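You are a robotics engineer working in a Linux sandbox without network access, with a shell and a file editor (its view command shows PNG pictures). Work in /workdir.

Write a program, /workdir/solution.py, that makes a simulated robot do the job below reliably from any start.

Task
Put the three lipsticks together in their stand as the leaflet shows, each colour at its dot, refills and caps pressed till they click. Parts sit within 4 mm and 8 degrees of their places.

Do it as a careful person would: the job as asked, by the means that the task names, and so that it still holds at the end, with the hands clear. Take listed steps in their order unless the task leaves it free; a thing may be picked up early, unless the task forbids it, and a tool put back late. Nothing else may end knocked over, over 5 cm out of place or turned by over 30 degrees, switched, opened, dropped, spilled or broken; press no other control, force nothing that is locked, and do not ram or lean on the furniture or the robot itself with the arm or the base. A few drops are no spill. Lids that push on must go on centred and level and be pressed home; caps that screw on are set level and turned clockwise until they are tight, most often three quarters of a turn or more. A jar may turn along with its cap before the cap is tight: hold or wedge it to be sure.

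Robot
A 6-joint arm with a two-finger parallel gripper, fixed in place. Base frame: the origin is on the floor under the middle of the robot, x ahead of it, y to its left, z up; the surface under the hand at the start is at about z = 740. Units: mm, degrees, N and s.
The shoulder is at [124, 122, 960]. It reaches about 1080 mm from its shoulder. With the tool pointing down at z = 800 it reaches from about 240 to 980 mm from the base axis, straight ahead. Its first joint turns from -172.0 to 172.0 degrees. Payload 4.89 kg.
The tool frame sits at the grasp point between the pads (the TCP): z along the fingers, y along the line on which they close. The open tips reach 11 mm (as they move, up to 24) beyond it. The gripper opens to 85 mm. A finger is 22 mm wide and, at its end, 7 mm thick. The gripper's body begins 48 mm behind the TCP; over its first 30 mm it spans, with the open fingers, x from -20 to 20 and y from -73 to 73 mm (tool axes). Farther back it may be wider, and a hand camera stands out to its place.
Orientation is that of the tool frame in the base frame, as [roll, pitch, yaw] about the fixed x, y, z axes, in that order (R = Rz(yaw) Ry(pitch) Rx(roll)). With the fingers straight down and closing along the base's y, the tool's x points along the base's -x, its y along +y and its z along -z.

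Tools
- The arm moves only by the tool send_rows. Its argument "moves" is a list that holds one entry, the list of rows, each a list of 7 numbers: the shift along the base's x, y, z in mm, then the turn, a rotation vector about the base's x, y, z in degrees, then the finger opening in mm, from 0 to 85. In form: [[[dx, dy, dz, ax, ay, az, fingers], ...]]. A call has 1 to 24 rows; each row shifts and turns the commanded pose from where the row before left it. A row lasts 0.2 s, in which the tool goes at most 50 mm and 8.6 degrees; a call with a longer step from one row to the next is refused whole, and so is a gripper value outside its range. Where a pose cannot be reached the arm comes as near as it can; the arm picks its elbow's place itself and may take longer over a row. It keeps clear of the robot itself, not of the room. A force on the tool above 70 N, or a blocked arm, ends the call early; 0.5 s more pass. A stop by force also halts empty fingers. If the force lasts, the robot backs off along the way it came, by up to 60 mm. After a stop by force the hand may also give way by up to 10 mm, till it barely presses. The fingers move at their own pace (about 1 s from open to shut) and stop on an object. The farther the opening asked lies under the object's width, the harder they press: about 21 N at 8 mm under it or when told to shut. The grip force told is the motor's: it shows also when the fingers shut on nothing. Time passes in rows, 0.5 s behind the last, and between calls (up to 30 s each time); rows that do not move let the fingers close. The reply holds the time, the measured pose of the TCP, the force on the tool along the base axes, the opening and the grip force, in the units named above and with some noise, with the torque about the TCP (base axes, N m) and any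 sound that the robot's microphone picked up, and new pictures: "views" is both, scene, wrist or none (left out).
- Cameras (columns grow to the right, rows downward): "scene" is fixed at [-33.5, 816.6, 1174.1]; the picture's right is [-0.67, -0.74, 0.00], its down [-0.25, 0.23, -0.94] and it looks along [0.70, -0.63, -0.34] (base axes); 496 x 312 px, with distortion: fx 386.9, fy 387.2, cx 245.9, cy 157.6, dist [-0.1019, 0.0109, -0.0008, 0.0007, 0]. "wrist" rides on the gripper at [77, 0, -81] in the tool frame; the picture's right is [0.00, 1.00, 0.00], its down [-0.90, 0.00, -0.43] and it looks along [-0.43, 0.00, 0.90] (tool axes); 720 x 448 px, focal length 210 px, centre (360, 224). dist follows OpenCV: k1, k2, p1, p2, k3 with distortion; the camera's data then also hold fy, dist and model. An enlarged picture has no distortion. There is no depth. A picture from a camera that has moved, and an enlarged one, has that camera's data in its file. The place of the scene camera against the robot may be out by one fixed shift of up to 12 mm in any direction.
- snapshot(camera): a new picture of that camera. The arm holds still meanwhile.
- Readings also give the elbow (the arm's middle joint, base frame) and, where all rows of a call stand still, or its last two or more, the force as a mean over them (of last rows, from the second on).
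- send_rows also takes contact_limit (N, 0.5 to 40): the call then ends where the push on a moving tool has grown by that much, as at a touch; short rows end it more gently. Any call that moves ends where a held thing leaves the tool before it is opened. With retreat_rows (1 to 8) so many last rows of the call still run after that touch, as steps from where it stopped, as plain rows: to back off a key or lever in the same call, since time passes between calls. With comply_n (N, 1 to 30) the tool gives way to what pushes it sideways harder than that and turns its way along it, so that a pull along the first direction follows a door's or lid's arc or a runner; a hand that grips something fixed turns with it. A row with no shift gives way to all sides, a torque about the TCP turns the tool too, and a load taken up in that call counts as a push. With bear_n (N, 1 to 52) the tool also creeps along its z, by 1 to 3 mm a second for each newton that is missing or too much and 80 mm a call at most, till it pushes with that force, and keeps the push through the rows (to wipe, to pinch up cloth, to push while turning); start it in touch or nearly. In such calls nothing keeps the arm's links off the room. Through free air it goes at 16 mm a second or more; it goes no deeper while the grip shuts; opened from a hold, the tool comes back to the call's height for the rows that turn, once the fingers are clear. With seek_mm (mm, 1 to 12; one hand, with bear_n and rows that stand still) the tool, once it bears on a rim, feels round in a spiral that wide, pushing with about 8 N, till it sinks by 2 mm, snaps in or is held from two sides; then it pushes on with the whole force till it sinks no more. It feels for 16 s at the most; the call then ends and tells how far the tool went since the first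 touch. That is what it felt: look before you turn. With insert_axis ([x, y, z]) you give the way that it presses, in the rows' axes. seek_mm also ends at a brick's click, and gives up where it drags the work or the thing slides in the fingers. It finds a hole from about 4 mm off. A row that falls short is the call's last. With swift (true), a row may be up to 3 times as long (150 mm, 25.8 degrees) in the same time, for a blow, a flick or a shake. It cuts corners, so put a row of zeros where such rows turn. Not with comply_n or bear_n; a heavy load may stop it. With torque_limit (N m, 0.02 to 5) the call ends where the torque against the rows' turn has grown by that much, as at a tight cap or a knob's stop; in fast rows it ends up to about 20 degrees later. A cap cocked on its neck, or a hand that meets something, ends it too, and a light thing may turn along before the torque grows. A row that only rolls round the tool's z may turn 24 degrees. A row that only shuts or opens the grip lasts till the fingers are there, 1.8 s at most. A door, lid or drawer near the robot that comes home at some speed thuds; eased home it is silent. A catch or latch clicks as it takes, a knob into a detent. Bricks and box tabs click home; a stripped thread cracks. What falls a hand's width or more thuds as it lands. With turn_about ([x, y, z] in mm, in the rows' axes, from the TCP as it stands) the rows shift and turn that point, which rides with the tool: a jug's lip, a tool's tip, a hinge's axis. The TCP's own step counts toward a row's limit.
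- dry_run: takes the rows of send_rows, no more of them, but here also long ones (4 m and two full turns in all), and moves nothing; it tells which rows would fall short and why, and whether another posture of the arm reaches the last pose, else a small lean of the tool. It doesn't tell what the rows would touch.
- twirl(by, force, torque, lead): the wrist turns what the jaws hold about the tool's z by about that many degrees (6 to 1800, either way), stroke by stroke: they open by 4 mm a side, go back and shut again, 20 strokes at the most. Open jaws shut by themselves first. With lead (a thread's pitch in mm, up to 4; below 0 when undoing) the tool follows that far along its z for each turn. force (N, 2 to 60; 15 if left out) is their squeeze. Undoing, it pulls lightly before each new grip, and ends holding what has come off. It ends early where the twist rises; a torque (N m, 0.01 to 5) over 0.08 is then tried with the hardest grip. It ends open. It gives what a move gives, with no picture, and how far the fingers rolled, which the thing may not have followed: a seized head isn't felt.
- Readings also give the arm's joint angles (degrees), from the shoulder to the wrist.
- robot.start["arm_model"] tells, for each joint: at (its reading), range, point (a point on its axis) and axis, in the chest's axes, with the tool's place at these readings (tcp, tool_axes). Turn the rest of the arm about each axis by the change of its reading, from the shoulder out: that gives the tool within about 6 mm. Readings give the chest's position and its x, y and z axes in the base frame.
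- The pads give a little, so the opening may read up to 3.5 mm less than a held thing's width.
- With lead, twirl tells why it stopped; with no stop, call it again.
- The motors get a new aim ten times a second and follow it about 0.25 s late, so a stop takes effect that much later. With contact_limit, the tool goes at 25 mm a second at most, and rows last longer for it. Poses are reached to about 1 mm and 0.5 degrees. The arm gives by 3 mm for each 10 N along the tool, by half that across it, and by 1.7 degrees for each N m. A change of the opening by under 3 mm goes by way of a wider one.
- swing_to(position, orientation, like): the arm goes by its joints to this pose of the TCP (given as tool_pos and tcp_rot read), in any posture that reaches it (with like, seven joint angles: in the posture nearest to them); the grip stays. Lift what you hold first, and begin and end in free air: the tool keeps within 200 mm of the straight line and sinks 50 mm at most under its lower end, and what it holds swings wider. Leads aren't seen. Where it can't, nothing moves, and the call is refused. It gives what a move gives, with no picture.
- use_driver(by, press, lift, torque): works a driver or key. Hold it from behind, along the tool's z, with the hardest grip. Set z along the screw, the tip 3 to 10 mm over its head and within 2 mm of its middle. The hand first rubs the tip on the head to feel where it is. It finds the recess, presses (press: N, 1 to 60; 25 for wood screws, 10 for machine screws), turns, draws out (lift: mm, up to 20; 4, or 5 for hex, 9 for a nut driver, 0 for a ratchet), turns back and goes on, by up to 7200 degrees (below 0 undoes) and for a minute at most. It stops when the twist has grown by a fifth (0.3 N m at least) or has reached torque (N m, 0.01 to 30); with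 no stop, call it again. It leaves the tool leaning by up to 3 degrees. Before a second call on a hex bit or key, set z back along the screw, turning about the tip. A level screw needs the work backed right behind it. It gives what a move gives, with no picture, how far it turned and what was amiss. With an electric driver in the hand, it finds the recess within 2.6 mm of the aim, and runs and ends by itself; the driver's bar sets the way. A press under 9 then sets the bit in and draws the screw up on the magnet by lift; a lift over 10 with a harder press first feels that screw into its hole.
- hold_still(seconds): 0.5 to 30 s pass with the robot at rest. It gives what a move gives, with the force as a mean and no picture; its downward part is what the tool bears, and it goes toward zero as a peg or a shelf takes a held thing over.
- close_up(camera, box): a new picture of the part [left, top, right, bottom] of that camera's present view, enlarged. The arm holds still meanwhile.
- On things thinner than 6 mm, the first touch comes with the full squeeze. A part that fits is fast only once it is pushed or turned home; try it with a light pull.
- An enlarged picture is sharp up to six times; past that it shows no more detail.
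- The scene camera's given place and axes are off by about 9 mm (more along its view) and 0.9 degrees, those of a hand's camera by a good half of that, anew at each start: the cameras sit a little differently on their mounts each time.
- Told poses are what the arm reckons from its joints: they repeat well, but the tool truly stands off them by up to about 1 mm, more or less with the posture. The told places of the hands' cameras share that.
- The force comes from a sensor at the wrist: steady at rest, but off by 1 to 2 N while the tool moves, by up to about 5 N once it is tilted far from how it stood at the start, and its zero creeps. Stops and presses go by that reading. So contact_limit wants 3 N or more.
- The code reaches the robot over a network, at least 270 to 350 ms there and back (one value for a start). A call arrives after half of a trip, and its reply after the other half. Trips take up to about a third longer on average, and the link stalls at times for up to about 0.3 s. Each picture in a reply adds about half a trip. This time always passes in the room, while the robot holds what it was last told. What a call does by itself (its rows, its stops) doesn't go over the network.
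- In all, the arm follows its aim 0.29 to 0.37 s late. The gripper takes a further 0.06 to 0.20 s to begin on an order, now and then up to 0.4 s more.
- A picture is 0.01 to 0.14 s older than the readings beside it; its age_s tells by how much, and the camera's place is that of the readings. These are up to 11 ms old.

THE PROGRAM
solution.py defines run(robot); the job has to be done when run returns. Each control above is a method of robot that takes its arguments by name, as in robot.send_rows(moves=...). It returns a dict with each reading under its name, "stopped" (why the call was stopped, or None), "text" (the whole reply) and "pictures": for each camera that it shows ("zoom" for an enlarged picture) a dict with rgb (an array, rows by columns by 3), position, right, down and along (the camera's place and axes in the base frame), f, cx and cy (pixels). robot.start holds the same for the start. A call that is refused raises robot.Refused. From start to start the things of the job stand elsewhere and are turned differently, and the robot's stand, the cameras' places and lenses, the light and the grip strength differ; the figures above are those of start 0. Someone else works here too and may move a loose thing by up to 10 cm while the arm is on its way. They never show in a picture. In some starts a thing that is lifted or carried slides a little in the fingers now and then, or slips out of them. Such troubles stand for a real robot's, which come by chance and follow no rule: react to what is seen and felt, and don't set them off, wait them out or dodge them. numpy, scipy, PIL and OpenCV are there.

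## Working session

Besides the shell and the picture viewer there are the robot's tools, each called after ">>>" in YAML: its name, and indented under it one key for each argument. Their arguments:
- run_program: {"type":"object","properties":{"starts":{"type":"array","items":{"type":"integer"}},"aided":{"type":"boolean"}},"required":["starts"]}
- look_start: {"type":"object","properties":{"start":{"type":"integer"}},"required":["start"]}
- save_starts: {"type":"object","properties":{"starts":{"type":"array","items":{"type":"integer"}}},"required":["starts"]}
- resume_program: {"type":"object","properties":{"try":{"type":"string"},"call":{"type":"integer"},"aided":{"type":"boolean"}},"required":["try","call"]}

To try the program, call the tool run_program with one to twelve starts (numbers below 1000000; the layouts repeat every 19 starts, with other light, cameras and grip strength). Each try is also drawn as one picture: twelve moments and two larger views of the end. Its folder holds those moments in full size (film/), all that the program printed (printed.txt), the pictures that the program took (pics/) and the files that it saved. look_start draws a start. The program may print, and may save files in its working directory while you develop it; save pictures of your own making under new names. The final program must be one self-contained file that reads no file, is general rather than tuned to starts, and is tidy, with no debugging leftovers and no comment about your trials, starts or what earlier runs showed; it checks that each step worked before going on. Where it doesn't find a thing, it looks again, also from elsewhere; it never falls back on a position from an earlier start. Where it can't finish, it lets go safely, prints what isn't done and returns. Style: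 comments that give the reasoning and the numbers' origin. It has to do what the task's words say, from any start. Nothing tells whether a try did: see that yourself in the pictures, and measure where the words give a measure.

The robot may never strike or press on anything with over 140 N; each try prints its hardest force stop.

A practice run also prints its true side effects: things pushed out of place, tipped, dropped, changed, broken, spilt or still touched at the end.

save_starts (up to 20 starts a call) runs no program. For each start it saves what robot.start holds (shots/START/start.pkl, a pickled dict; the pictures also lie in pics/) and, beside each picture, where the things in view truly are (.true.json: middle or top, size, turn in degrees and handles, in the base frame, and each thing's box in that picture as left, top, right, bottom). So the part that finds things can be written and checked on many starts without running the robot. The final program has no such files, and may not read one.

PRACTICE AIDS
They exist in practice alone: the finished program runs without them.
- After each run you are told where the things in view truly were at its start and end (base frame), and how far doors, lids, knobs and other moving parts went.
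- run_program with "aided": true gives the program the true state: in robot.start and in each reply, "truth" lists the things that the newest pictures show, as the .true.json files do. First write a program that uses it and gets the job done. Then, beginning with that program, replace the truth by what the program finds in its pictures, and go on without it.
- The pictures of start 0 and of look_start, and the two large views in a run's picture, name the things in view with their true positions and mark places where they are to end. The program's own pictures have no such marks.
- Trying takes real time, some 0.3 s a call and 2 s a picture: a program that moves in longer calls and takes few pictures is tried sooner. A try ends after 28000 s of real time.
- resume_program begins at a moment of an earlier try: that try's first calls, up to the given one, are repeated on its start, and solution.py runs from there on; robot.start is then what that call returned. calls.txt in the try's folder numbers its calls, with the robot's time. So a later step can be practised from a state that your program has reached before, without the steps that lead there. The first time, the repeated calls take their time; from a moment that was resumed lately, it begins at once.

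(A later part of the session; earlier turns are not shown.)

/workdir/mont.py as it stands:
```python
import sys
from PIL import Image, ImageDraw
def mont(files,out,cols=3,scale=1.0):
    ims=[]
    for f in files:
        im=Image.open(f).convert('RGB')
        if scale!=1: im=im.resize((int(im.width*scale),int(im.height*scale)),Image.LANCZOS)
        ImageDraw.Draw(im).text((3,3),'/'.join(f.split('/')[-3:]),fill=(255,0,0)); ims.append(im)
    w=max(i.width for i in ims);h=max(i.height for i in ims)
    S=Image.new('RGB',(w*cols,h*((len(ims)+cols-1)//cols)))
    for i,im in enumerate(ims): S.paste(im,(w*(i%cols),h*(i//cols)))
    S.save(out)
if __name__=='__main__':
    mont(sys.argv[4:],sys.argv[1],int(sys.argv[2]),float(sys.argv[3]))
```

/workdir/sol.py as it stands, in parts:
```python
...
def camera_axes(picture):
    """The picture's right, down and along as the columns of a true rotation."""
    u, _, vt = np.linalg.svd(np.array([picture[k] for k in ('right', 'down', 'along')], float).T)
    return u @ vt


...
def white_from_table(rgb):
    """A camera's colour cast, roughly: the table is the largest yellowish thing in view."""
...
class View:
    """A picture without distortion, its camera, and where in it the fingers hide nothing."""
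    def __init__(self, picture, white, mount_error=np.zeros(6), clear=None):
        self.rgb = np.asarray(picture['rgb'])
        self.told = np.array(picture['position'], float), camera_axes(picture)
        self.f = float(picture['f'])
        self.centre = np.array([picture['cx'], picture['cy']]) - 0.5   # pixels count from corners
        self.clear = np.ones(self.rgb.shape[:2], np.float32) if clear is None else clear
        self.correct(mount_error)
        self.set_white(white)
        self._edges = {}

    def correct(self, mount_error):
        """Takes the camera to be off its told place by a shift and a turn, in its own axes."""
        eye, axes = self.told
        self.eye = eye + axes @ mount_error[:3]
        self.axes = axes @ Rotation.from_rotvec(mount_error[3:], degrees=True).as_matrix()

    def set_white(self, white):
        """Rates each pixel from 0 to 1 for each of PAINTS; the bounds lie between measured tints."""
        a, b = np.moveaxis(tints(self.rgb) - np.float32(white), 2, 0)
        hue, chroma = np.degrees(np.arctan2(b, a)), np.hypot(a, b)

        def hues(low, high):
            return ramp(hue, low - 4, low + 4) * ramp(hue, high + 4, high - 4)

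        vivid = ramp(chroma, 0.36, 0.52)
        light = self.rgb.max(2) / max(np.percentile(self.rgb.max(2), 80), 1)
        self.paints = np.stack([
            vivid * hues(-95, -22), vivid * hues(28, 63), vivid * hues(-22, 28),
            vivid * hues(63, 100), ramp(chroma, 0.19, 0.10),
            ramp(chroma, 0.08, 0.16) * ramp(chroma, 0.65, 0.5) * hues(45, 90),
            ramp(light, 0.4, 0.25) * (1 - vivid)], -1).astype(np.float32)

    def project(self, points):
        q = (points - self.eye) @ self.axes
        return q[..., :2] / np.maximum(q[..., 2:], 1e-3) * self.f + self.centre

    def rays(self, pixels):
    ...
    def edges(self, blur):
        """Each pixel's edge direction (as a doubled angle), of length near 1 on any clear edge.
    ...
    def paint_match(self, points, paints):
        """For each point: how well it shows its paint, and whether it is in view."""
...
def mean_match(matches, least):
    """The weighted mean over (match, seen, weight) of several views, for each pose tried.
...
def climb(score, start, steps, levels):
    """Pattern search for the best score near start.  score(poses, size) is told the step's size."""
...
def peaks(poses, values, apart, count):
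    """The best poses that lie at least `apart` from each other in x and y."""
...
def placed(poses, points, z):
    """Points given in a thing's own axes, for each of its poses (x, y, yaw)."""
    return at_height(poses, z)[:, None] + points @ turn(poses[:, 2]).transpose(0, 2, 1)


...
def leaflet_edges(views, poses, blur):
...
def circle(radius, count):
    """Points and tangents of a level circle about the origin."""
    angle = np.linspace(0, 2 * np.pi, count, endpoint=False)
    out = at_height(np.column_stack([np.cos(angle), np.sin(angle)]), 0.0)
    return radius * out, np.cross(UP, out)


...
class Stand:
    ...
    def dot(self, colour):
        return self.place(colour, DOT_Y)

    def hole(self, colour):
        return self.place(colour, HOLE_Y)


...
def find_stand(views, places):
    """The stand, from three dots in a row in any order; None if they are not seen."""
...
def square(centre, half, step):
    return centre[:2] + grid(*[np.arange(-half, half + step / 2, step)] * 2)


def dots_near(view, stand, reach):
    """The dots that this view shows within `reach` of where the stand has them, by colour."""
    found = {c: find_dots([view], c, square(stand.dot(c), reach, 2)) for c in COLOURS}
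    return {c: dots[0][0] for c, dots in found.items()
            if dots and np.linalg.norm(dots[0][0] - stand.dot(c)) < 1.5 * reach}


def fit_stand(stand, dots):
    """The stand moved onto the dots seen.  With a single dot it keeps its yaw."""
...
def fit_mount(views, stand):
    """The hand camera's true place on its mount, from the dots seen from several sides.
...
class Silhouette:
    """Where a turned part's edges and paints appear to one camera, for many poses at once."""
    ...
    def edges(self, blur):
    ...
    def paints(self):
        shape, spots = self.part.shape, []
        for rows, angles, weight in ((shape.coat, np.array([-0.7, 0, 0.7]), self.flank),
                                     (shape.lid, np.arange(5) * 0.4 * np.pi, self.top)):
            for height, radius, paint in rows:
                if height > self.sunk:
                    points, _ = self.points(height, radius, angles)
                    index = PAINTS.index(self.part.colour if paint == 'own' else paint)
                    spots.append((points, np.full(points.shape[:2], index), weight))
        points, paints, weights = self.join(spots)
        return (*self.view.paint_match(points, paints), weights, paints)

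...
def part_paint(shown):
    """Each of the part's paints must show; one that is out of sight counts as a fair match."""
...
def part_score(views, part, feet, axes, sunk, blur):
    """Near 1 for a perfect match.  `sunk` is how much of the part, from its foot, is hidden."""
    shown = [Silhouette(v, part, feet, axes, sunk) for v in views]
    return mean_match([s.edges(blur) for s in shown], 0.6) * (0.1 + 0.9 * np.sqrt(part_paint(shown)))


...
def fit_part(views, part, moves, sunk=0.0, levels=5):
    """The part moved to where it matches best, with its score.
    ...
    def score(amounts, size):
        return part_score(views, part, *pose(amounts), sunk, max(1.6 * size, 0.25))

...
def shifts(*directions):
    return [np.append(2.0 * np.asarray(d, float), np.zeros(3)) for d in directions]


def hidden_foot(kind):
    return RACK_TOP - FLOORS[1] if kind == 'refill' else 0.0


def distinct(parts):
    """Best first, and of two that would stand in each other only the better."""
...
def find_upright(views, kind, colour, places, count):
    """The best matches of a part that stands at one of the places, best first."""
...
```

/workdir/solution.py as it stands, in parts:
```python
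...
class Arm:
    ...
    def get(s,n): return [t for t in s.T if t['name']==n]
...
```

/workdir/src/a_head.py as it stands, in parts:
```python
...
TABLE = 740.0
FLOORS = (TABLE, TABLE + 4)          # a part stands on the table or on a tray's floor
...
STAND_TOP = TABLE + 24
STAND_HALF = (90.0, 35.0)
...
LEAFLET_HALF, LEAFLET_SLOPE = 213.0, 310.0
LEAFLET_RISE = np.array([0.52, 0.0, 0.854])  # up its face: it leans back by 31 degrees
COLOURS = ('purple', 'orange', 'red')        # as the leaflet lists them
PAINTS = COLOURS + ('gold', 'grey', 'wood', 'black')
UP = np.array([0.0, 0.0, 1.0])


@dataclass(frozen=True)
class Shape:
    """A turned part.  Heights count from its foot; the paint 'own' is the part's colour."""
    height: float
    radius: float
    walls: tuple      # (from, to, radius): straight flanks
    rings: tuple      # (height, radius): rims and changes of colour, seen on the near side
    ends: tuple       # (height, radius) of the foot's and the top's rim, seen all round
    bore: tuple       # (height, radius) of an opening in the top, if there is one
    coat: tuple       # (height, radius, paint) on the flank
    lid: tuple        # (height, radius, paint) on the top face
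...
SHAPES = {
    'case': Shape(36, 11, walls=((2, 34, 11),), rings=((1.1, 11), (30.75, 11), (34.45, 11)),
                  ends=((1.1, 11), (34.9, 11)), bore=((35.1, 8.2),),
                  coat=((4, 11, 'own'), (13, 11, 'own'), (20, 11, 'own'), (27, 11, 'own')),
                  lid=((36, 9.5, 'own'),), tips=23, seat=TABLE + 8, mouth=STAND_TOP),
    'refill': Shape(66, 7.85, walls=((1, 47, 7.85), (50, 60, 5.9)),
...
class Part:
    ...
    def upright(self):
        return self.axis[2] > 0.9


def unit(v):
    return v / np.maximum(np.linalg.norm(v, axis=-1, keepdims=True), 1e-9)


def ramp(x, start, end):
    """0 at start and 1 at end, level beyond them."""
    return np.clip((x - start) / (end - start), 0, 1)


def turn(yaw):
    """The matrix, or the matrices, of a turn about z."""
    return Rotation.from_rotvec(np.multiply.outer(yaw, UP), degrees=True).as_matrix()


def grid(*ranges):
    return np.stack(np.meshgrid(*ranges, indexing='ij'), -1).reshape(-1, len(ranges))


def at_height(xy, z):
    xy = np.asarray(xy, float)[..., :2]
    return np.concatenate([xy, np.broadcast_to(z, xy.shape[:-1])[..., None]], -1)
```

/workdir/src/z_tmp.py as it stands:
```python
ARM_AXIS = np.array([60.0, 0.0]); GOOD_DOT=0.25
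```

```bash
cd /workdir; python3 - <<'E'
s=open('src/b_view.py').read()
a=s.index("        def hues(low, high):"); b=s.index("    def project(self, points):")
s=s[:a]+'''        def hues(low, high):
            return ramp(hue, low - 5, low + 5) * ramp(hue, high + 5, high - 5)

        # Wood has the hue of gold but a chroma near 0.25; nothing else here is red or purple.
        tinted, vivid = ramp(chroma, 0.2, 0.35), ramp(chroma, 0.38, 0.55)
        yellow = ramp(0.42 * a + 0.9 * b, 0.09, 0.18)
        light = self.rgb.max(2) / max(np.percentile(self.rgb.max(2), 80), 1)
        maps = {'purple': tinted * hues(-95, -17), 'red': tinted * hues(-17, 28),
                'orange': vivid * hues(28, 61), 'gold': vivid * hues(61, 100),
                'grey': (1 - yellow) * ramp(chroma, 0.4, 0.28),
                'wood': yellow * ramp(chroma, 0.65, 0.5) * hues(45, 90),
                'black': ramp(light, 0.45, 0.25) * (1 - vivid)}
        self.paints = np.stack([maps[paint] for paint in PAINTS], -1).astype(np.float32)

'''+s[b:]
s=s.replace('''    def set_white(self, white):
        """Rates''','''    def rate_paints(self, white):
        """Rates''').replace("self.set_white(white)","self.rate_paints(white)")
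open('src/b_view.py','w').write(s)
s=open('src/e_parts.py').read()
s=s.replace("(shape.lid, np.arange(5) * 0.4 * np.pi, self.top)","(shape.lid, np.arange(8) * np.pi / 4, self.top)")
s=s.replace('''    return mean_match([s.edges(blur) for s in shown], 0.6) * (0.1 + 0.9 * np.sqrt(part_paint(shown)))
''','''    edges = mean_match([s.edges(blur) for s in shown], 0.6)
    return edges * (0.1 + 0.9 * np.sqrt(part_paint(shown))) if part.colour else edges
''')
s=s.replace('''"""Near 1 for a perfect match.  `sunk` is how much of the part, from its foot, is hidden."""''','''"""About 0.5 for a true match.  `sunk` is how much of the part, from its foot, is hidden.

    A part without a colour is matched by its edges alone.
    """''')
s+='''

def find_lying(views, kind, colour, places, count):
    """The best matches of a part that lies with its middle over one of the places, best first."""
    part, found = Part(kind, colour, None), []
    middles = at_height(places, np.mean(FLOORS) + part.shape.radius)
    # Only places that show one of the part's vivid paints nearby are worth trying all round.
    vivid = PAINTS.index(colour if kind == 'case' else 'gold')
    shows = mean_match([(*v.paint_match(middles[:, None] + circle(17 * (kind == 'cap') + 3, 12)[0],
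                                        vivid), 1.0) for v in views], 0.5)
    middles = middles[np.argsort(-shows)[:1200]]
    axes = np.repeat(circle(1, 24)[0], len(middles), 0)
    poses = np.hstack([np.tile(middles, (24, 1)), axes])
    feet = poses[:, :3] - axes * part.shape.height / 2
    paint = part_paint([Silhouette(v, part, feet, axes, 0.0) for v in views])
    for pose in peaks(poses, paint, 10, count):
        for axis in (pose[3:], -pose[3:]):      # its two ends look much alike
            guess = Part(kind, colour, pose[:3] - axis * part.shape.height / 2, axis)
            moves = shifts(*np.eye(3)) + [swing(np.cross(UP, axis))]
            found.append(fit_part(views, guess, moves, levels=4))
    return distinct(found)
'''
s=s.replace('''def hidden_foot(''','''def swing(direction):
    return np.append(np.zeros(3), 0.08 * direction)


def hidden_foot(''')
open('src/e_parts.py','w').write(s)
s=open('src/a_head.py').read()
s=s.replace('''UP = np.array([0.0, 0.0, 1.0])
''','''UP = np.array([0.0, 0.0, 1.0])

# Bounds on the match scores, about half of what the true things score.
GOOD_LEAFLET, GOOD_DOT, GOOD_PART = 0.3, 0.4, 0.2

# The arm and the hand, from the robot's data.
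ARM_AXIS = np.array([60.0, 0.0])     # of the first joint
SHOULDER_Z = 960.0
TIP = 23.0                           # the finger tips beyond the TCP, at 20 to 40 mm of opening
WIDE, READY, SHUT = 85.0, 40.0, 0.0  # openings: to look, round a part (9 mm a side), to grip
TRAVEL_Z = 900.0                     # a held part passes 14 mm over a capped lipstick
SURVEY_Z = 1050.0                    # the finger tips pass 20 mm over the leaflet
''')
open('src/a_head.py','w').write(s)
E
rm src/z_tmp.py
cat > src/f_arm.py <<'E'


# ---------------------------------------------------------------------------------------------
# The arm.  The fingers always close along a level line, so a yaw and a lean give the tool's
# orientation: at yaw 0 the camera is on the -x side, and a lean points the fingers away from it.
# ---------------------------------------------------------------------------------------------
class Upset(Exception):
    """A step did not work; the job can go on after a new look."""


class GiveUp(Exception):
    """The job can't be finished."""


def tool(yaw, lean):
    return Rotation.from_euler('yz', (-lean, yaw), degrees=True).as_matrix() @ np.diag([-1.0, 1, -1])


def bearing(point):
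    """The direction of a point from the arm's first joint."""
    return np.degrees(np.arctan2(point[..., 1] - ARM_AXIS[1], point[..., 0] - ARM_AXIS[0]))


def wrap(angle):
    return (angle + 180) % 360 - 180


def reachable(pos, rot):
    """Whether the two long links (817 mm together) span to the wrist without stretching out.

    From the arm model: the wrist is 242 mm behind the TCP, 134 mm beside the links' plane, and
    its first joint is another 100 mm off.
    """
    wrist = pos - 242 * rot[:, 2] - at_height(ARM_AXIS, SHOULDER_Z)
    out = np.hypot(*wrist[:2])
    if out < 240:
        return False
    first = np.arctan2(wrist[1], wrist[0]) - np.arcsin(134 / out)
    aside = np.array([-np.sin(first), np.cos(first), 0])
    return np.linalg.norm(wrist - 134 * aside - 100 * unit(np.cross(rot[:, 2], aside))) < 805


def hand_points(opening):
    """Points all over the hand, in the tool's axes: fingers, knuckles, body and camera."""
    def box(x, y, z, step):
        return grid(*[np.linspace(a, b, int((b - a) / step) + 2) for a, b in (x, y, z)])

    half = opening / 2
    return np.vstack([box((-11, 11), (-half - 14, half + 14), (-15, TIP), 6),
                      box((-20, 20), (-half - 33, half + 33), (-80, -15), 10),
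                      box((-42, 42), (-42, 42), (-200, -75), 20),
                      box((55, 99), (-22, 22), (-115, -62), 11)])


class Arm:
    def __init__(self, robot):
        self.robot = robot
        self.heard = ''
        self.read(robot.start)
        self.grip = WIDE
        self.white, self.mount_error = np.zeros(2), np.zeros(6)
        self.lens = robot.start['pictures']['wrist']
        self.size = np.array(self.lens['rgb'].shape[1::-1], float)
        self.eye = (np.array(self.lens['position']) - self.pos) @ self.rot
        self.eye_axes = self.rot.T @ camera_axes(self.lens)

    def read(self, reply):
        self.pos = np.array(reply['tool_pos'], float)
        self.rot = Rotation.from_euler('xyz', reply['tcp_rot'], degrees=True).as_matrix()
        self.opening = reply['opening']
        self.heard += str(reply.get('heard') or '')
        self.yaw = np.degrees(np.arctan2(-self.rot[0, 1], self.rot[1, 1]))
        ahead = turn(self.yaw)[:, 0]
        self.lean = np.degrees(np.arctan2(self.rot[:, 2] @ ahead, -self.rot[2, 2]))
        return reply.get('stopped')

    def send(self, rows, **stops):
        """Runs the rows, 24 to a call; tells why they were stopped, or None."""
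        for first in range(0, len(rows), 24):
            moves = [[[float(x) for x in row] for row in rows[first:first + 24]]]
            stopped = self.read(self.robot.send_rows(moves=moves, views='none', **stops))
            if stopped:
                return stopped
        return None

    def move(self, pos, yaw=None, lean=None, step=40.0, **stops):
        """Goes in a straight line; tells why it was stopped, or None.

        The rows count from the measured pose, so each move makes up for the last one's error.
        The yaw goes the way round that keeps the wrist's last joint away from its end stops.
        """
        yaw, lean = self.yaw if yaw is None else yaw, self.lean if lean is None else lean
        swept = (wrap(yaw - bearing(pos)) - wrap(self.yaw - bearing(self.pos))
                 + wrap(bearing(pos) - bearing(self.pos)))
        shift = pos - self.pos
        count = int(max(np.linalg.norm(shift) / step, np.hypot(swept, lean - self.lean) / 8)) + 1
        rots = [self.rot] + [tool(self.yaw + swept * t, self.lean + (lean - self.lean) * t)
                             for t in np.arange(1, count + 1) / count]
        rows = [[*shift / count, *Rotation.from_matrix(b @ a.T).as_rotvec(degrees=True), self.grip]
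                for a, b in zip(rots, rots[1:])]
        return self.send(rows + [[0] * 6 + [self.grip]], **stops)    # a last row to settle

    def go(self, pos, yaw=None, lean=None, **options):
        """A move that nothing should stop."""
        stopped = self.move(pos, yaw, lean, **options)
        if stopped:
            raise Upset(f'the arm was stopped: {stopped}')

    def rise(self, z=TRAVEL_Z):
        if self.pos[2] < z - 3:
            self.go(at_height(self.pos, z))

    def fingers(self, opening):
        self.grip = opening
        self.send([[0] * 6 + [opening]])

    def unhidden(self, picture):
        """1 for each pixel whose ray passes the fingers (22 mm wide) and the gripper's body."""
        rows, columns = picture['rgb'].shape[:2]
        pixels = np.dstack(np.meshgrid(np.arange(columns), np.arange(rows)))
        rays = at_height((pixels - (picture['cx'], picture['cy'])) / picture['f'], 1.0)
        rays = rays @ (self.rot.T @ camera_axes(picture)).T
        rays = rays @ (self.eye_axes @ Rotation.from_rotvec(
            self.mount_error[3:], degrees=True).as_matrix() @ self.eye_axes.T).T
        eye = self.eye + self.eye_axes @ self.mount_error[:3]
        hidden = np.zeros((rows, columns), bool)
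        for face in (12, -12):
            _, y, z = np.moveaxis(eye + rays * (face - eye[0]) / np.minimum(rays[..., :1], -1e-6), 2, 0)
            beyond_pad = np.abs(y) - self.opening / 2
            hidden |= (z < TIP + 2) & (beyond_pad > 0) & (beyond_pad < 16 + 30 * ramp(z, 5, -25))
            hidden |= z < -40
        return np.float32(~hidden)

    def picture(self, box=None):
        """A new view through the hand camera, of its whole frame or enlarged from a box of it."""
        if box is None:
            picture = self.robot.snapshot(camera='wrist')['pictures']['wrist']
        else:
            reply = self.robot.close_up(camera='wrist', box=[float(x) for x in box])
            picture = reply['pictures']['zoom']
        return View(picture, self.white, self.mount_error, self.unhidden(picture))

    def look_at(self, point, half):
        """An enlarged view that shows `half` mm to each side of the point."""
        q = ((point - self.pos) @ self.rot - self.eye) @ self.eye_axes
        f, depth = self.lens['f'], max(q[2], 30)
        span = self.size * np.clip(f * half / depth / self.size[1], 1 / 12, 1 / 2)   # up to 6 times
        middle = np.clip((self.lens['cx'], self.lens['cy']) + f * q[:2] / depth, span, self.size - span)
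        return self.picture([*(middle - span), *(middle + span)])

    def look_wide(self):
        """Two enlarged views that cover the frame above the fingers, which begin at 59 % of it."""
        width, height = self.size * 0.59
        return [self.picture([left, 0, left + width, height]) for left in (0, self.size[0] - width)]
E
cat > src/g_job.py <<'E'


# ---------------------------------------------------------------------------------------------
# The job
# ---------------------------------------------------------------------------------------------
class Table:
    """What is known of the things on the table, and the looking that keeps it up to date."""

    def __init__(self, arm):
        self.arm = arm
        self.leaflet = self.stand = None
        self.loose = []          # parts on the table, in a tray or in the rack
        self.seated = {}         # parts in the stand, by (kind, colour of their dot)

    # -- room for the hand ----------------------------------------------------------------
    def from_leaflet(self, points):
        """Points in the leaflet's axes: x from its foot line to its back, z from the table."""
        return (points - at_height(self.leaflet, TABLE)) @ turn(self.leaflet[2])

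    def leaflet_gap(self, points):
        """How far the points are outside the wedge of the leaflet and its prop (195 mm deep)."""
        x, y, z = self.from_leaflet(points).T
        return np.max([z * LEAFLET_RISE[0] - x * LEAFLET_RISE[2], np.abs(y) - LEAFLET_HALF,
                       z - LEAFLET_SLOPE * LEAFLET_RISE[2], x - 195], 0)

    def stand_gap(self, points):
        q = (points - at_height(self.stand.pose, STAND_TOP)) @ turn(self.stand.pose[2])
        return np.max([np.abs(q[:, 0]) - STAND_HALF[0], np.abs(q[:, 1]) - STAND_HALF[1], q[:, 2]], 0)

    def gap(self, points, apart_from=(), stand=True):
        """Each point's distance from the nearest known thing."""
        gaps = [self.leaflet_gap(points)] + ([self.stand_gap(points)] if stand else [])
        for part in self.loose + list(self.seated.values()):
            if part not in apart_from:
                along = (points - part.middle) @ part.axis
                aside = np.linalg.norm(points - part.middle - np.outer(along, part.axis), axis=1)
                gaps.append(np.maximum(aside - part.shape.radius,
                                       np.abs(along) - part.shape.height / 2))
        return np.min(gaps, 0)

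    # -- first looks ----------------------------------------------------------------------
    def find_leaflet(self):
        """Looks round from high up, near the robot, where the whole table lies ahead."""
        arm, views = self.arm, []
        arm.rise(SURVEY_Z + 20)
        ahead = bearing(arm.pos)
        for out, z, sides in ((450, SURVEY_Z + 20, (-50, 0, 50)), (420, SURVEY_Z + 110, (80, 25, -25, -80))):
            for side in sides:
                arm.go(at_height(ARM_AXIS, z) + out * turn(ahead)[:, 0], ahead + side, 35)
                views.append(arm.picture())
            arm.white = white_from_table(np.vstack([v.rgb for v in views]))
            for view in views:
                view.rate_paints(arm.white)
            self.leaflet, fit = find_leaflet(views)
            note('leaflet', self.leaflet, fit)
            if fit > GOOD_LEAFLET:
                return
        raise GiveUp('the leaflet, and with it the place of work, was not found')

    def view_from(self, pos, yaw):
        """Goes to look down from above the leaflet's height, as near to pos as the arm reaches."""
        pos = at_height(pos, SURVEY_Z)
        outward = turn(bearing(pos))[:, 0]
        yaw = bearing(pos) + np.clip(wrap(yaw - bearing(pos)), -110, 110)
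        pos = at_height(ARM_AXIS, SURVEY_Z) + outward * max(np.linalg.norm(pos[:2] - ARM_AXIS), 330)
        while not reachable(pos, tool(yaw, 0)):
            pos -= 10 * outward
        self.arm.rise()
        self.arm.grip = WIDE if self.arm.grip != SHUT else SHUT
        if self.leaflet_gap(np.linspace(self.arm.pos, pos, 20)).min() < 110:
            self.arm.rise(SURVEY_Z)
        self.arm.go(pos, yaw, 0)

    def viewpoints(self):
        """Yields views of the table before the leaflet: first from three places, then from more."""
        for x, y, side in ((-150, 0, 0), (-150, -220, 0), (-150, 220, 0), (-120, 180, 65),
                           (-300, 100, 20), (-300, -100, -20), (-120, -180, -65)):
            if self.stand:      # the parts lie to both sides of the stand
                y += self.from_leaflet(at_height(self.stand.pose, TABLE))[1]
            self.view_from(placed(self.leaflet[None], np.array([[x, y, 0]]), 0.0)[0, 0],
                           self.leaflet[2] + side)
            yield self.arm.look_wide()

    def places(self, around=None, reach=0):
        """Places 4 mm apart where a thing may be: round a point, or anywhere near the leaflet."""
        if around is None:
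            own = at_height(grid(np.arange(-480, 100, 4.0), np.arange(-640, 640, 4.0)), 0.0)
            places = placed(self.leaflet[None], own, TABLE)[0]
        else:
            places = at_height(square(around, reach, 4.0), TABLE)
        return places[self.leaflet_gap(places) > 0, :2]

    def survey(self):
        """Finds the stand, measures the camera's mount on it, and finds the nine parts."""
        views = []
        for count, pair in enumerate(self.viewpoints(), 1):
            if not views:
                self.arm.white = white_from_table(np.vstack([v.rgb for v in pair]))
                for view in pair:
                    view.rate_paints(self.arm.white)
            views += pair
            if not self.stand:
                self.stand = find_stand(pair, self.places())
                if self.stand:
                    self.measure_mount()
                    for view in views:
                        view.correct(self.arm.mount_error)
            if self.stand and count >= 3:
                self.take_stock(views)
                if len(self.loose) == 9:
                    break
        if not self.stand:
            raise GiveUp('the stand was not found')
        pose, fit = climb(lambda p, size: leaflet_edges(views, p, 6 * size), self.leaflet, (6, 6, 1.5), 3)
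        note('leaflet again', pose, fit)
        if fit > GOOD_LEAFLET:
            self.leaflet = pose

    def measure_mount(self):
        """The camera sits up to 8 mm off its told place; a case needs well under 1 mm.

        Turning the hand shows the offset across the tool, and looking aslant the offset along it.
        """
        arm = self.arm
        for _ in range(3):
            centre, views = at_height(self.stand.pose, STAND_TOP), []
            ahead = bearing(centre)
            for side, offset in ((0, (0, 0, 200)), (-75, (-30, 0, 136)), (0, (-40, 90, 136)),
                                 (0, (-40, -90, 136)), (75, (-30, 0, 136)), (0, (20, 0, 136))):
                pos, rot = centre + turn(ahead) @ offset, tool(ahead + side, 0)
                if reachable(pos, rot) and self.leaflet_gap(pos + hand_points(WIDE) @ rot.T).min() > 25:
                    arm.go(pos, ahead + side, 0)
                    views.append(arm.look_at(centre, 75))
            error, stand, miss = fit_mount(views, self.stand)
            note('mount', error, stand.pose, miss)
            if miss < 0.4:
                arm.mount_error, self.stand = error, stand
                return
            self.find_stand_again()
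        raise GiveUp('the hand camera could not be calibrated on the stand')

    def take_stock(self, views):
        """The best case and refill of each colour, and the three best caps."""
        places = self.places()
        places = places[self.stand_gap(at_height(places, TABLE)) > 5]
        found = [part for kind in ('case', 'refill') for colour in COLOURS
                 for part in find_upright(views, kind, colour, places, 3)]
        found += find_upright(views, 'cap', 'clear', places, 12)
        self.loose = []
        for part in distinct(found):
            alike = [p for p in self.loose if (p.kind, p.colour) == (part.kind, part.colour)]
            note('stock', part)
            if part.score > GOOD_PART and len(alike) < (3 if part.kind == 'cap' else 1):
                self.loose.append(part)

    # -- looking again --------------------------------------------------------------------
    def views_round(self, point, half):
        """Yields enlarged views of the table round a point, from three sides."""
        for side in (-35, 35, 0):
            yaw = bearing(point) + side
            self.view_from(point - (60 if side else 140) * turn(yaw)[:, 0], yaw)
            yield self.arm.look_at(at_height(point, STAND_TOP), half)

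    def find_stand_again(self):
        """Looks for the stand round its last place; what is seated in it has moved with it."""
        old, views = self.stand, []
        for view in self.views_round(at_height(old.pose, TABLE), 190):
            views.append(view)
            new = find_stand(views, self.places(old.pose, 200))
            if new:
                self.move_stand(new)
                return
        raise GiveUp('the stand was not found again')

    def move_stand(self, stand):
        self.stand = stand
        for (_, colour), part in self.seated.items():
            part.foot = at_height(stand.hole(colour), part.shape.seat)

    def best_match(self, views, kind, colour, places):
        """The part, upright or lying, where no other known part is; None if it isn't there."""
        others = self.loose + list(self.seated.values())
        found = []
        for search in (find_upright, find_lying):
            found += [p for p in search(views, kind, colour, places, 8) if p.score > GOOD_PART
                      and all(np.linalg.norm(p.middle - o.middle) > 18 for o in others)]
        note('matches', *found)
        return max(found, key=lambda p: p.score, default=None)

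    def search(self, kind, colour, last_seen=None):
        """Looks for a part round where it was last seen, then all over the table."""
        part, views = None, []
        if last_seen is not None:
            views = list(self.views_round(last_seen, 160))
            part = self.best_match(views, kind, colour, self.places(last_seen, 170))
        if not part:
            views = []
            for count, pair in enumerate(self.viewpoints(), 1):
                views = views[-4:] + pair
                part = self.best_match(views, kind, colour, self.places()) if count >= 3 else None
                if part:
                    break
        if not part:
            raise GiveUp(f'the {colour} {kind} was not found')
        self.loose.append(part)
        return part


class Job:
    def __init__(self, robot):
        self.arm = Arm(robot)
        self.table = Table(self.arm)
        self.held = None         # the part in the fingers, in the tool's axes
        self.last_seen = None    # where the part being worked on was, if it has gone missing

    def work(self):
        self.table.find_leaflet()
        self.table.survey()
        # The leaflet's order: all cases, then all refills, then all caps.
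        for kind, colour in itertools.product(SHAPES, COLOURS):
            self.assemble(kind, colour)
        self.arm.rise(TRAVEL_Z + 60)

    def assemble(self, kind, colour):
        self.last_seen = None
        for _ in range(8):
            try:
                if not self.held:
                    self.fetch(kind, 'clear' if kind == 'cap' else colour)
                self.insert(colour)
                return
            except Upset as upset:
                print(f'{colour} {kind}: {upset}')
                self.back_off()
        raise GiveUp(f'the {colour} {kind} did not go in')

    def back_off(self):
        """Straight up out of trouble, with the fingers open unless they still hold the part."""
        arm = self.arm
        if self.held and not self.gripping():
            self.last_seen, self.held = self.in_hand().foot, None
        if not self.held:
            arm.fingers(READY)
        arm.move(at_height(arm.pos, max(arm.pos[2], TRAVEL_Z)))

    # -- holding --------------------------------------------------------------------------
    def gripping(self):
        """The pads give, so the opening may read up to 3.5 mm under the part's width."""
        return -4.5 < self.arm.opening - 2 * self.held.shape.radius < 2

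    def hold(self, part):
        arm = self.arm
        self.held = Part(part.kind, part.colour, (part.foot - arm.pos) @ arm.rot, part.axis @ arm.rot)

    def in_hand(self):
        arm, held = self.arm, self.held
        return Part(held.kind, held.colour, arm.pos + arm.rot @ held.foot, arm.rot @ held.axis)

    def upright_lean(self):
        """The lean of the tool at which the held part stands upright."""
        return np.degrees(np.arctan2(-self.held.axis[0], -self.held.axis[2]))

    def tool_for(self, foot, yaw):
        """The tool's pose that has the held part upright with its foot there."""
        lean = self.upright_lean()
        return foot - tool(yaw, lean) @ self.held.foot, yaw, lean

    def choose(self, poses, apart_from, stand=True):
        """Of (pos, yaw, lean), the one with room for the hand that turns and leans least.

        More than 12 mm of room is no better; a turn of 45 degrees is worth 1 mm, as is a lean of 5.
        """
        hand, rated = hand_points(READY), []
        for pos, yaw, lean in poses:
            rot = tool(yaw, lean)
            if reachable(pos, rot) and reachable(at_height(pos, TRAVEL_Z), rot):
                room = self.table.gap(pos + hand @ rot.T, apart_from, stand).min()
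                worth = min(room, 12) - abs(wrap(yaw - bearing(pos))) / 45 - abs(lean) / 5
                rated.append((worth, room, (pos, yaw, lean)))
        if not rated:
            raise GiveUp('a part is out of reach')
        _, room, pose = max(rated, key=lambda r: r[0])
        note('choose', room, wrap(pose[1] - bearing(pose[0])), pose[2])
        return pose

    # -- picking --------------------------------------------------------------------------
    def fetch(self, kind, colour):
        table = self.table
        known = [p for p in table.loose if (p.kind, p.colour) == (kind, colour)]
        if self.last_seen is not None or not known:
            part = table.search(kind, colour, self.last_seen)
        else:
            part = max(known, key=lambda p: p.score)
        if not part.upright:
            raise GiveUp('lying')
        try:
            self.pick(part)
            self.last_seen = None
        except Upset:
            self.last_seen = part.foot
            raise
        finally:
            table.loose.remove(part)

    @staticmethod
    def grip_pose(part, yaw, lean):
        """A leaning finger's lower corner dips by 11 sin(lean); the tips are raised by half that."""
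        tips = part.foot + UP * (part.shape.tips + 5.5 * np.sin(np.radians(lean)))
        return tips - TIP * tool(yaw, lean)[:, 2], yaw, lean

    def see(self, part, views, moves):
        """Looks at a loose part from here, and moves it to where it fits all the views."""
        views.append(self.arm.look_at(part.middle, 45))
        sunk = hidden_foot(part.kind)
        fit = fit_part(views[-1:], part, shifts(*np.eye(3)[:2]), sunk)
        note('see', fit, fit.foot - part.foot)
        if fit.score < GOOD_PART or np.linalg.norm(fit.foot - part.foot) > (12 if len(views) == 1 else 4):
            raise Upset('it is not where it was')
        part.foot = fit_part(views, fit, moves, sunk).foot

    def pick(self, part):
        arm, views = self.arm, []
        part.foot[2] = min(FLOORS, key=lambda z: abs(z - part.foot[2]))
        ahead = bearing(part.foot)
        pos, yaw, lean = self.choose([self.grip_pose(part, ahead + side, lean) for lean in (0, 10, 15, 20, 25, 30)
                                      for side in range(-90, 91, 15)], [part])
        arm.rise()
        arm.grip = READY
        arm.go(at_height(pos, TRAVEL_Z), yaw, lean)
        self.see(part, views, shifts(*np.eye(3)[:2]))
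        # Someone may move it while the hand comes down: a last look from 10 mm over its top.
        over = UP * (part.shape.height - part.shape.tips + 10)
        arm.go(self.grip_pose(part, yaw, lean)[0] + over, yaw, lean)
        self.see(part, views, shifts(*np.eye(3)))
        note('floor', part.foot[2])
        part.foot[2] = min(FLOORS, key=lambda z: abs(z - part.foot[2]))
        part.foot = fit_part(views[-1:], part, shifts(*np.eye(3)[:2]), hidden_foot(part.kind), 6).foot
        arm.go(*self.grip_pose(part, yaw, lean), step=5, contact_limit=4)
        arm.fingers(SHUT)
        self.hold(part)
        note('grip', arm.opening, self.held.foot)
        if not self.gripping():
            self.held = None
            raise Upset('the fingers did not close on it')
        self.held.foot[1] = 0     # the fingers centre it

    # -- inserting ------------------------------------------------------------------------
    def check_hold(self):
        """Measures the part in the fingers, where it may have slid."""
        arm, part = self.arm, self.in_hand()
        if not self.gripping():
            raise Upset('it slipped out of the fingers')
        view = arm.look_at(part.middle, 40)
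        side = arm.rot[:, 1]
        ahead = np.cross(side, part.axis)
        bare = Part(part.kind, '', part.foot, part.axis)    # the fingers' shade dulls its colours
        fit = fit_part([view], bare, shifts(ahead / 2, side / 2), levels=5)
        note('hold', fit, (fit.foot - part.foot) @ arm.rot)
        if fit.score < 0.25 or np.linalg.norm(fit.foot - part.foot) > 1.8:
            moves = shifts(ahead, unit(part.middle - view.eye)) + [swing(ahead)]
            guesses = [Part(part.kind, '', part.foot - part.axis * down, part.axis) for down in (-4, 0, 4, 8, 12)]
            fit = max((fit_part([view], guess, moves) for guess in guesses), key=lambda p: p.score)
            note('SLID', fit, (fit.foot - part.foot) @ arm.rot, fit.axis @ arm.rot)
            if fit.score < GOOD_PART:
                raise Upset('it is not seen in the fingers')
        fit.colour = part.colour
        self.hold(fit)

    def check_stand(self):
        """Measures the stand from here: the arm's own error is then the same as when inserting."""
        table = self.table
        view = self.arm.look_at(table.stand.dot(table.stand.order[1]), 80)
        dots = dots_near(view, table.stand, 4)
        if len(dots) < 2:
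            note('dots', dots)
            table.find_stand_again()
            raise Upset('the stand is not where it was')
        stand = fit_stand(table.stand, dots)
        note('stand', len(dots), stand.pose - table.stand.pose)
        table.move_stand(stand)

    def insert(self, colour):
        arm, table = self.arm, self.table
        kind, shape = self.held.kind, self.held.shape

        def over(z):
            return self.tool_for(at_height(table.stand.hole(colour), z), yaw)

        ahead, poses = bearing(table.stand.hole(colour)), []
        for yaw in ahead + np.arange(-90, 91, 15):
            poses.append(over(shape.seat))
        below = [part for (_, c), part in table.seated.items() if c == colour]
        yaw = self.choose(poses, below, stand=False)[1]
        arm.rise()
        pos, _, lean = over(shape.mouth)
        arm.go(at_height(pos, TRAVEL_Z), yaw, lean)
        self.check_stand()
        self.check_hold()
        for attempt in range(4):
            arm.go(*over(shape.mouth + 12))
            self.check_hold()
            # A joint sticks over the first 0.8 mm, so corrections go along with steps down.
            for height in (7, 4, 2):
                arm.go(*over(shape.mouth + height))
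                miss = (self.in_hand().foot - table.stand.hole(colour))[:2]
                note('miss', miss)
                if height < 7 and np.linalg.norm(miss) < 0.25:
                    break
            arm.heard = ''
            stopped = arm.move(*over(shape.seat - 3), step=3, contact_limit=8)
            short = self.in_hand().foot[2] - shape.seat
            note('INSERT', kind, colour, short, arm.heard, stopped)
            if not self.gripping():
                raise Upset('it slipped out of the fingers')
            if short < 5:
                break
        else:
            raise Upset('it stays on the rim')
        if kind != 'case' and not arm.heard:
            arm.move(*over(shape.seat - 7), step=2, contact_limit=18)
            note('PRESS', self.in_hand().foot[2] - shape.seat, arm.heard)
        part = Part(kind, self.held.colour, at_height(table.stand.hole(colour), shape.seat))
        arm.fingers(READY - 4)
        self.held, self.last_seen = None, part.foot
        arm.rise()
        sunk = 0 if kind == 'cap' else shape.mouth - shape.seat
        fit = fit_part([arm.look_at(part.middle, 45)], part, shifts(*np.eye(3)[:2]), sunk)
        note('seated', fit, fit.foot - part.foot)
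        if fit.score < GOOD_PART or np.linalg.norm(fit.foot - part.foot) > 4:
            raise Upset('it is not seen in its seat')
        table.seated[kind, colour] = part


def run(robot):
    job = Job(robot)
    try:
        job.work()
    except (GiveUp, Upset, robot.Refused) as why:
        print('Not finished:', why)
E
cat > devtail.py <<'E'


# ---- development only
import pickle, builtins, time
np.set_printoptions(precision=2, suppress=True, linewidth=200)
_LOG = None
def _fmt(x):
    if isinstance(x, Part): return f'<{x.colour} {x.kind} {x.foot} {"" if x.axis[2] > .9999 else x.axis} s={x.score:.2f}>'
    if isinstance(x, (float, np.floating)): return f'{x:.2f}'
    return str(x)
def note(*a):
    if _LOG: builtins.print(*map(_fmt, a), file=_LOG, flush=True)
def print(*a):
    note('!!', *a); builtins.print(*a)
class _Spy:
    def __init__(s, robot):
        s.r = robot; s.start = robot.start; s.Refused = robot.Refused; s.n = 0; s.shots = []; s.last = robot.start
    def __getattr__(s, name):
        def call(**k):
            r = getattr(s.r, name)(**k); s.n += 1
            if 'tool_pos' in r:
                s.last = r
                note(f'  #{s.n}', name[:4], r['clock'], r['tool_pos'], 'F', r['wrist_force'], 'o', r['opening'], r.get('heard') or '', r['stopped'] or '', {a: b for a, b in k.items() if a not in ('moves', 'views')} or '')
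            else:
                s.shots.append(dict(n=s.n, pos=s.last['tool_pos'], rot=s.last['tcp_rot'], opening=s.last['opening'], truth=r.get('truth')))
                note(f'  #{s.n}', name[:4])
            return r
        return call
_run = run
_Job = Job
def run(robot):
    global _LOG, Job
    _LOG = open('log.txt', 'w'); spy = _Spy(robot); jobs = []
    def Job(r): jobs.append(_Job(r)); return jobs[-1]
    try: _run(spy)
    finally:
        j = jobs[0]; note('END seated', len(j.table.seated), 'clock', spy.last['clock'], 'cpu', time.process_time())
        pickle.dump(dict(shots=spy.shots, white=j.arm.white, X=j.arm.mount_error, leaflet=j.table.leaflet, stand=j.table.stand and j.table.stand.pose), open('shots.pkl', 'wb'))
E
cat > build.sh <<'E'
#!/bin/bash
cd /workdir; cat src/[a-z]_*.py devtail.py > sol.py; cp sol.py solution.py; python3 -c "import sol"
E
./build.sh
```

```text
(no output)
```

>>> run_program:
  starts: [19,21]

```text
start 19: the program ran to its end; ended at 731 s after 420 calls; force stops 0; side effects: none; picture: runs/013_start19/film.png
truly, at the start (base frame, mm): lipstick stand middle [524.0, 246.0, 752.0], turned 24.0 degrees; red lipstick case middle [581.0, -105.0, 758.0], turned 40.0 degrees; orange lipstick case middle [523.0, 93.0, 758.0], turned 169.0 degrees; purple lipstick case middle [763.0, 189.0, 758.0], turned 153.0 degrees; red refill middle [719.0, 534.0, 777.0], turned 82.0 degrees; clear cap middle [508.0, 502.0, 762.0], turned 15.0 degrees; orange refill middle [711.0, 474.0, 777.0], turned 82.0 degrees; clear cap middle [509.0, 404.0, 762.0], turned 75.0 degrees; purple refill middle [727.0, 593.0, 777.0], turned 82.0 degrees; clear cap middle [688.0, 39.0, 766.0], turned -105.0 degrees;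 lipstick case tray middle [647.0, 37.0, 745.0], turned -84.0 degrees
truly, at the end (base frame, mm): lipstick stand middle [524.0, 246.0, 752.0], turned 24.0 degrees; red lipstick case middle [472.0, 228.0, 766.0], turned 80.0 degrees; orange lipstick case middle [522.0, 251.0, 766.0], turned -174.0 degrees; purple lipstick case middle [572.0, 274.0, 766.0], turned 166.0 degrees; clear cap middle [472.0, 228.0, 807.0], turned -2.0 degrees; clear cap middle [522.0, 251.0, 807.0], turned 61.0 degrees; clear cap middle [572.0, 274.0, 807.0], turned -81.0 degrees; lipstick case tray middle [647.0, 37.0, 745.0], turned -84.0 degrees; lipstick leaflet middle [899.0, 342.0, 873.0], turned -89.0 degrees
red case: it stays on the rim
red cap: it is not seen in its seat
red cap: it is not where it was
red cap: it is not where it was
red cap: it is not where it was
red cap: it is not where it was
red cap: it is not where it was
red cap: it is not where it was
Not finished: the clear cap was not found

start 21: the program ran to its end; ended at 15 s after 15 calls; force stops 0; side effects: none; picture: runs/013_start21/film.png
truly, at the start (base frame, mm): lipstick stand middle [388.0, 640.0, 752.0], turned -42.0 degrees; red lipstick case middle [554.0, 777.0, 758.0], turned 134.0 degrees; orange lipstick case middle [397.0, 495.0, 758.0], turned 40.0 degrees; purple lipstick case middle [533.0, 514.0, 758.0], turned 127.0 degrees; red refill middle [110.0, 675.0, 777.0], turned -176.0 degrees; clear cap middle [167.0, 507.0, 762.0], turned 123.0 degrees; orange refill middle [170.0, 680.0, 777.0], turned -176.0 degrees; clear cap middle [255.0, 565.0, 762.0], turned 68.0 degrees; purple refill middle [50.0, 671.0, 777.0], turned -176.0 degrees; clear cap middle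 [737.0, 745.0, 762.0], turned -177.0 degrees; refill tray middle [113.0, 636.0, 751.0], turned 4.0 degrees
truly, at the end (base frame, mm): lipstick stand middle [388.0, 640.0, 752.0], turned -42.0 degrees; red lipstick case middle [554.0, 777.0, 758.0], turned 134.0 degrees; orange lipstick case middle [397.0, 495.0, 758.0], turned 40.0 degrees; purple lipstick case middle [533.0, 514.0, 758.0], turned 127.0 degrees; red refill middle [110.0, 675.0, 777.0], turned -176.0 degrees; clear cap middle [167.0, 507.0, 762.0], turned 123.0 degrees; orange refill middle [170.0, 680.0, 777.0], turned -176.0 degrees; clear cap middle [255.0, 565.0, 762.0], turned 68.0 degrees; purple refill middle [50.0, 671.0, 777.0], turned -176.0 degrees; clear cap middle [737.0, 745.0, 762.0], turned -177.0 degrees
Not finished: the leaflet, and with it the place of work, was not found
```

```bash
cd /workdir; cat runs/013_start21/log.txt | grep -v '^  #'; grep -v '^  #' runs/013_start19/log.txt | cut -c1-170 | awk 'NR<=130' | grep -v '^stock.*s=0.[01]'
```

```text
leaflet [356.   655.5   46.88] 0.24
leaflet [637.5  593.   101.92] 0.26
!! Not finished: the leaflet, and with it the place of work, was not found
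END seated 0 clock 14.00 cpu 3.33
leaflet [812.   344.5    1.21] 0.51
mount [ 4.68 -0.56  1.43  0.49  0.09  0.44] [524.35 245.06  23.94] 0.09
stock <clear cap [687.95  37.78 743.25]  s=0.41>
stock <orange case [522.98  92.22 739.  ]  s=0.39>
stock <red case [ 580.35 -106.72  737.75]  s=0.38>
stock <orange refill [710.48 472.69 745.5 ]  s=0.34>
stock <purple refill [727.28 591.   745.25]  s=0.33>
stock <red refill [718.55 532.35 744.75]  s=0.32>
stock <clear cap [509.46 403.9  741.  ]  s=0.31>
stock <purple case [762.98 187.52 738.25]  s=0.31>
stock <clear cap [509.44 501.88 740.5 ]  s=0.23>
leaflet again [806.   338.5    0.46] 0.65
choose 33.38 0.00 0
see <purple case [762.35 187.52 740.  ]  s=0.30> [-0.62  0.    0.  ]
see <purple case [762.1  187.15 740.  ]  s=0.42> [-0.25 -0.38  0.  ]
floor 739.25
grip 22.00 [-0.09  0.39 46.  ]
choose 82.76 0.00 -0.30
stand 3 [-0.14  0.13  0.01]
hold < case [572.8  270.35 854.2 ]  s=0.32> [-0.12 -1.06 -0.  ]
hold < case [572.44 271.55 775.6 ]  s=0.31> [0.31 0.56 0.  ]
miss [0.96 0.4 ]
miss [-0.31 -0.44]
miss [-0.24  0.1 ]
INSERT case purple 0.40  stopped in row 9: the force on the tool changed by as much as was asked; the commanded pose now lies on the row's line, as far along as the tool 
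seated <purple case [572.81 272.29 748.  ]  s=0.35> [0.12 0.75 0.  ]
choose 48.19 0.00 0
see <orange case [523.73  91.47 740.  ]  s=0.46> [ 0.75 -0.75  0.  ]
see <orange case [523.6   91.22 740.  ]  s=0.46> [-0.12 -0.25  0.  ]
floor 739.62
grip 20.30 [ 0.07 -0.53 45.8 ]
choose 24.83 0.00 0.10
stand 3 [ 0.08 -0.11  0.07]
hold < case [522.61 247.99 854.6 ]  s=0.34> [ 0.69 -0.87 -0.  ]
hold < case [522.56 248.4  775.91]  s=0.27> [-0.37 -0.38  0.  ]
miss [0.39 0.06]
miss [ 0.28 -0.04]
miss [-0.93  0.41]
INSERT case orange -0.10  None
seated <orange case [521.99 249.72 748.  ]  s=0.41> [-0.5   0.62  0.  ]
choose 112.76 0.00 0
see <red case [ 580.47 -105.97  740.  ]  s=0.35> [0.12 0.75 0.  ]
see <red case [ 580.35 -106.22  740.  ]  s=0.46> [-0.12 -0.25  0.  ]
floor 739.25
grip 21.70 [ 0.18 -0.01 45.8 ]
choose 24.73 0.00 -0.20
stand 2 [ 0.36 -0.07 -0.21]
hold < case [471.77 227.86 854.31]  s=0.24> [-1.12  1.37 -0.  ]
SLID < case [474.96 227.45 845.47] [0.13 0.06 0.99] s=0.32> [-3.76 -0.58  8.81] [-0.14 -0.   -0.99]
hold < case [473.5  226.67 776.04]  s=0.28> [ 0.12 -0.19 -0.02]
miss [-0.43 -0.29]
miss [1.02 0.15]
miss [-0.69  0.46]
INSERT case red 8.63  stopped in row 6: the force on the tool changed by as much as was asked; the commanded pose now lies on the row's line, as far along as the tool got
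hold < case [472.92 227.68 776.34]  s=0.25> [-0.68  0.44  0.1 ]
SLID < case [469.65 225.73 778.45] [0.03 0.01 1.  ] s=0.29> [ 2.77  0.34 -2.56] [-0.18 -0.   -0.98]
miss [-0.25 -0.19]
miss [0.87 0.16]
miss [-0.71 -0.29]
INSERT case red 11.12  stopped in row 5: the force on the tool changed by as much as was asked; the commanded pose now lies on the row's line, as far along as the tool go
hold < case [471.89 226.45 776.41]  s=0.26> [ 0.   -0.06 -0.  ]
miss [0.23 0.03]
miss [0.49 0.11]
miss [-0.06 -0.28]
INSERT case red 10.21  stopped in row 6: the force on the tool changed by as much as was asked; the commanded pose now lies on the row's line, as far along as the tool go
hold < case [470.6  226.08 775.83]  s=0.28> [ 0.12 -0.31 -0.02]
miss [0.54 0.72]
miss [-0.63 -0.69]
miss [0.63 0.1 ]
INSERT case red 10.33  stopped in row 6: the force on the tool changed by as much as was asked; the commanded pose now lies on the row's line, as far along as the tool go
!! red case: it stays on the rim
choose 37.04 -0.10 10.62
stand 2 [-0.41  0.06  0.26]
hold < case [474.06 226.77 848.02]  s=0.34> [-1.11  0.25  0.21]
hold < case [471.84 227.4  776.53]  s=0.28> [ 0.12 -0.06 -0.02]
miss [ 0.12 -0.64]
miss [0.23 0.11]
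INSERT case red 11.16  stopped in row 6: the force on the tool changed by as much as was asked; the commanded pose now lies on the row's line, as far along as the tool go
hold < case [471.13 226.34 776.06]  s=0.26> [ 0.06 -0.31 -0.01]
miss [-0.19  0.13]
miss [1.  0.6]
miss [-0.05 -0.36]
INSERT case red 10.70  stopped in row 6: the force on the tool changed by as much as was asked; the commanded pose now lies on the row's line, as far along as the tool go
hold < case [468.3  224.99 776.15]  s=0.27> [ 2.64 -0.12 -0.5 ]
SLID < case [469.5  225.76 775.54] [-0.01 -0.01  1.  ] s=0.28> [ 1.35 -0.03  0.36] [-0.16 -0.   -0.99]
miss [ 1.48 -0.09]
miss [ 0.16 -0.11]
INSERT case red 9.47  stopped in row 6: the force on the tool changed by as much as was asked; the commanded pose now lies on the row's line, as far along as the tool got
hold < case [470.17 226.36 775.87]  s=0.23> [ 0.99 -0.06 -0.16]
SLID < case [466.54 224.53 781.48]  s=0.31> [ 4.09  0.08 -6.36] [-0.16 -0.   -0.99]
miss [ 0.44 -0.59]
miss [-0.27  0.74]
miss [ 0.11 -0.17]
INSERT case red -1.29  None
seated <red case [471.86 226.52 748.  ]  s=0.44> [-0.38 -0.12  0.  ]
choose 17.95 0.00 0
see <purple refill [726.65 591.63 744.  ]  s=0.53> [-0.62  0.62  0.  ]
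see <purple refill [726.9 591.5 744. ]  s=0.58> [ 0.25 -0.12  0.  ]
floor 744.25
grip 15.60 [ 0.07 -0.08 56.8 ]
choose 32.90 0.00 0.10
stand 3 [-0.1   0.04 -0.08]
hold < refill [572.76 270.   842.7 ]  s=0.46> [-0.37 -0.44  0.  ]
hold < refill [572.49 271.83 796.9 ]  s=0.39> [ 0.25 -0.56 -0.  ]
miss [0.19 0.43]
miss [ 0.49 -0.67]
miss [-0.11  0.43]
INSERT refill purple 0.80 snap stopped in row 12: the force on the tool changed by as much as was asked; the commanded pose now lies on the row's line, as far along as th
seated <purple refill [573.47 273.13 756.  ]  s=0.53> [0.88 1.62 0.  ]
choose 13.74 0.00 0
see <orange refill [710.73 473.07 744.  ]  s=0.47> [0.25 0.38 0.  ]
see <orange refill [710.86 472.94 744.  ]  s=0.55> [ 0.12 -0.12  0.  ]
floor 743.88
grip 15.60 [ 1.05  0.41 55.7 ]
choose 25.79 0.00 -0.10
stand 3 [ 0.27  0.11 -0.01]
hold < refill [522.14 248.63 844.2 ]  s=0.49> [-0.37 -0.88 -0.  ]
hold < refill [522.36 249.35 796.  ]  s=0.35> [0.31 0.63 0.  ]
miss [ 0.43 -0.31]
miss [-0.17  0.01]
INSERT refill orange 0.61 snap stopped in row 14: the force on the tool changed by as much as was asked; the commanded pose now lies on the row's line, as far along as th
seated <orange refill [523.13 250.24 756.  ]  s=0.39> [0.5 1.  0. ]
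choose 67.17 0.00 0
```

```bash
cd /workdir; python3 mont.py v/a.png 3 .6 $(ls runs/013_start21/pics/*.png | grep -v 000_)
```

```text
(no output)
```

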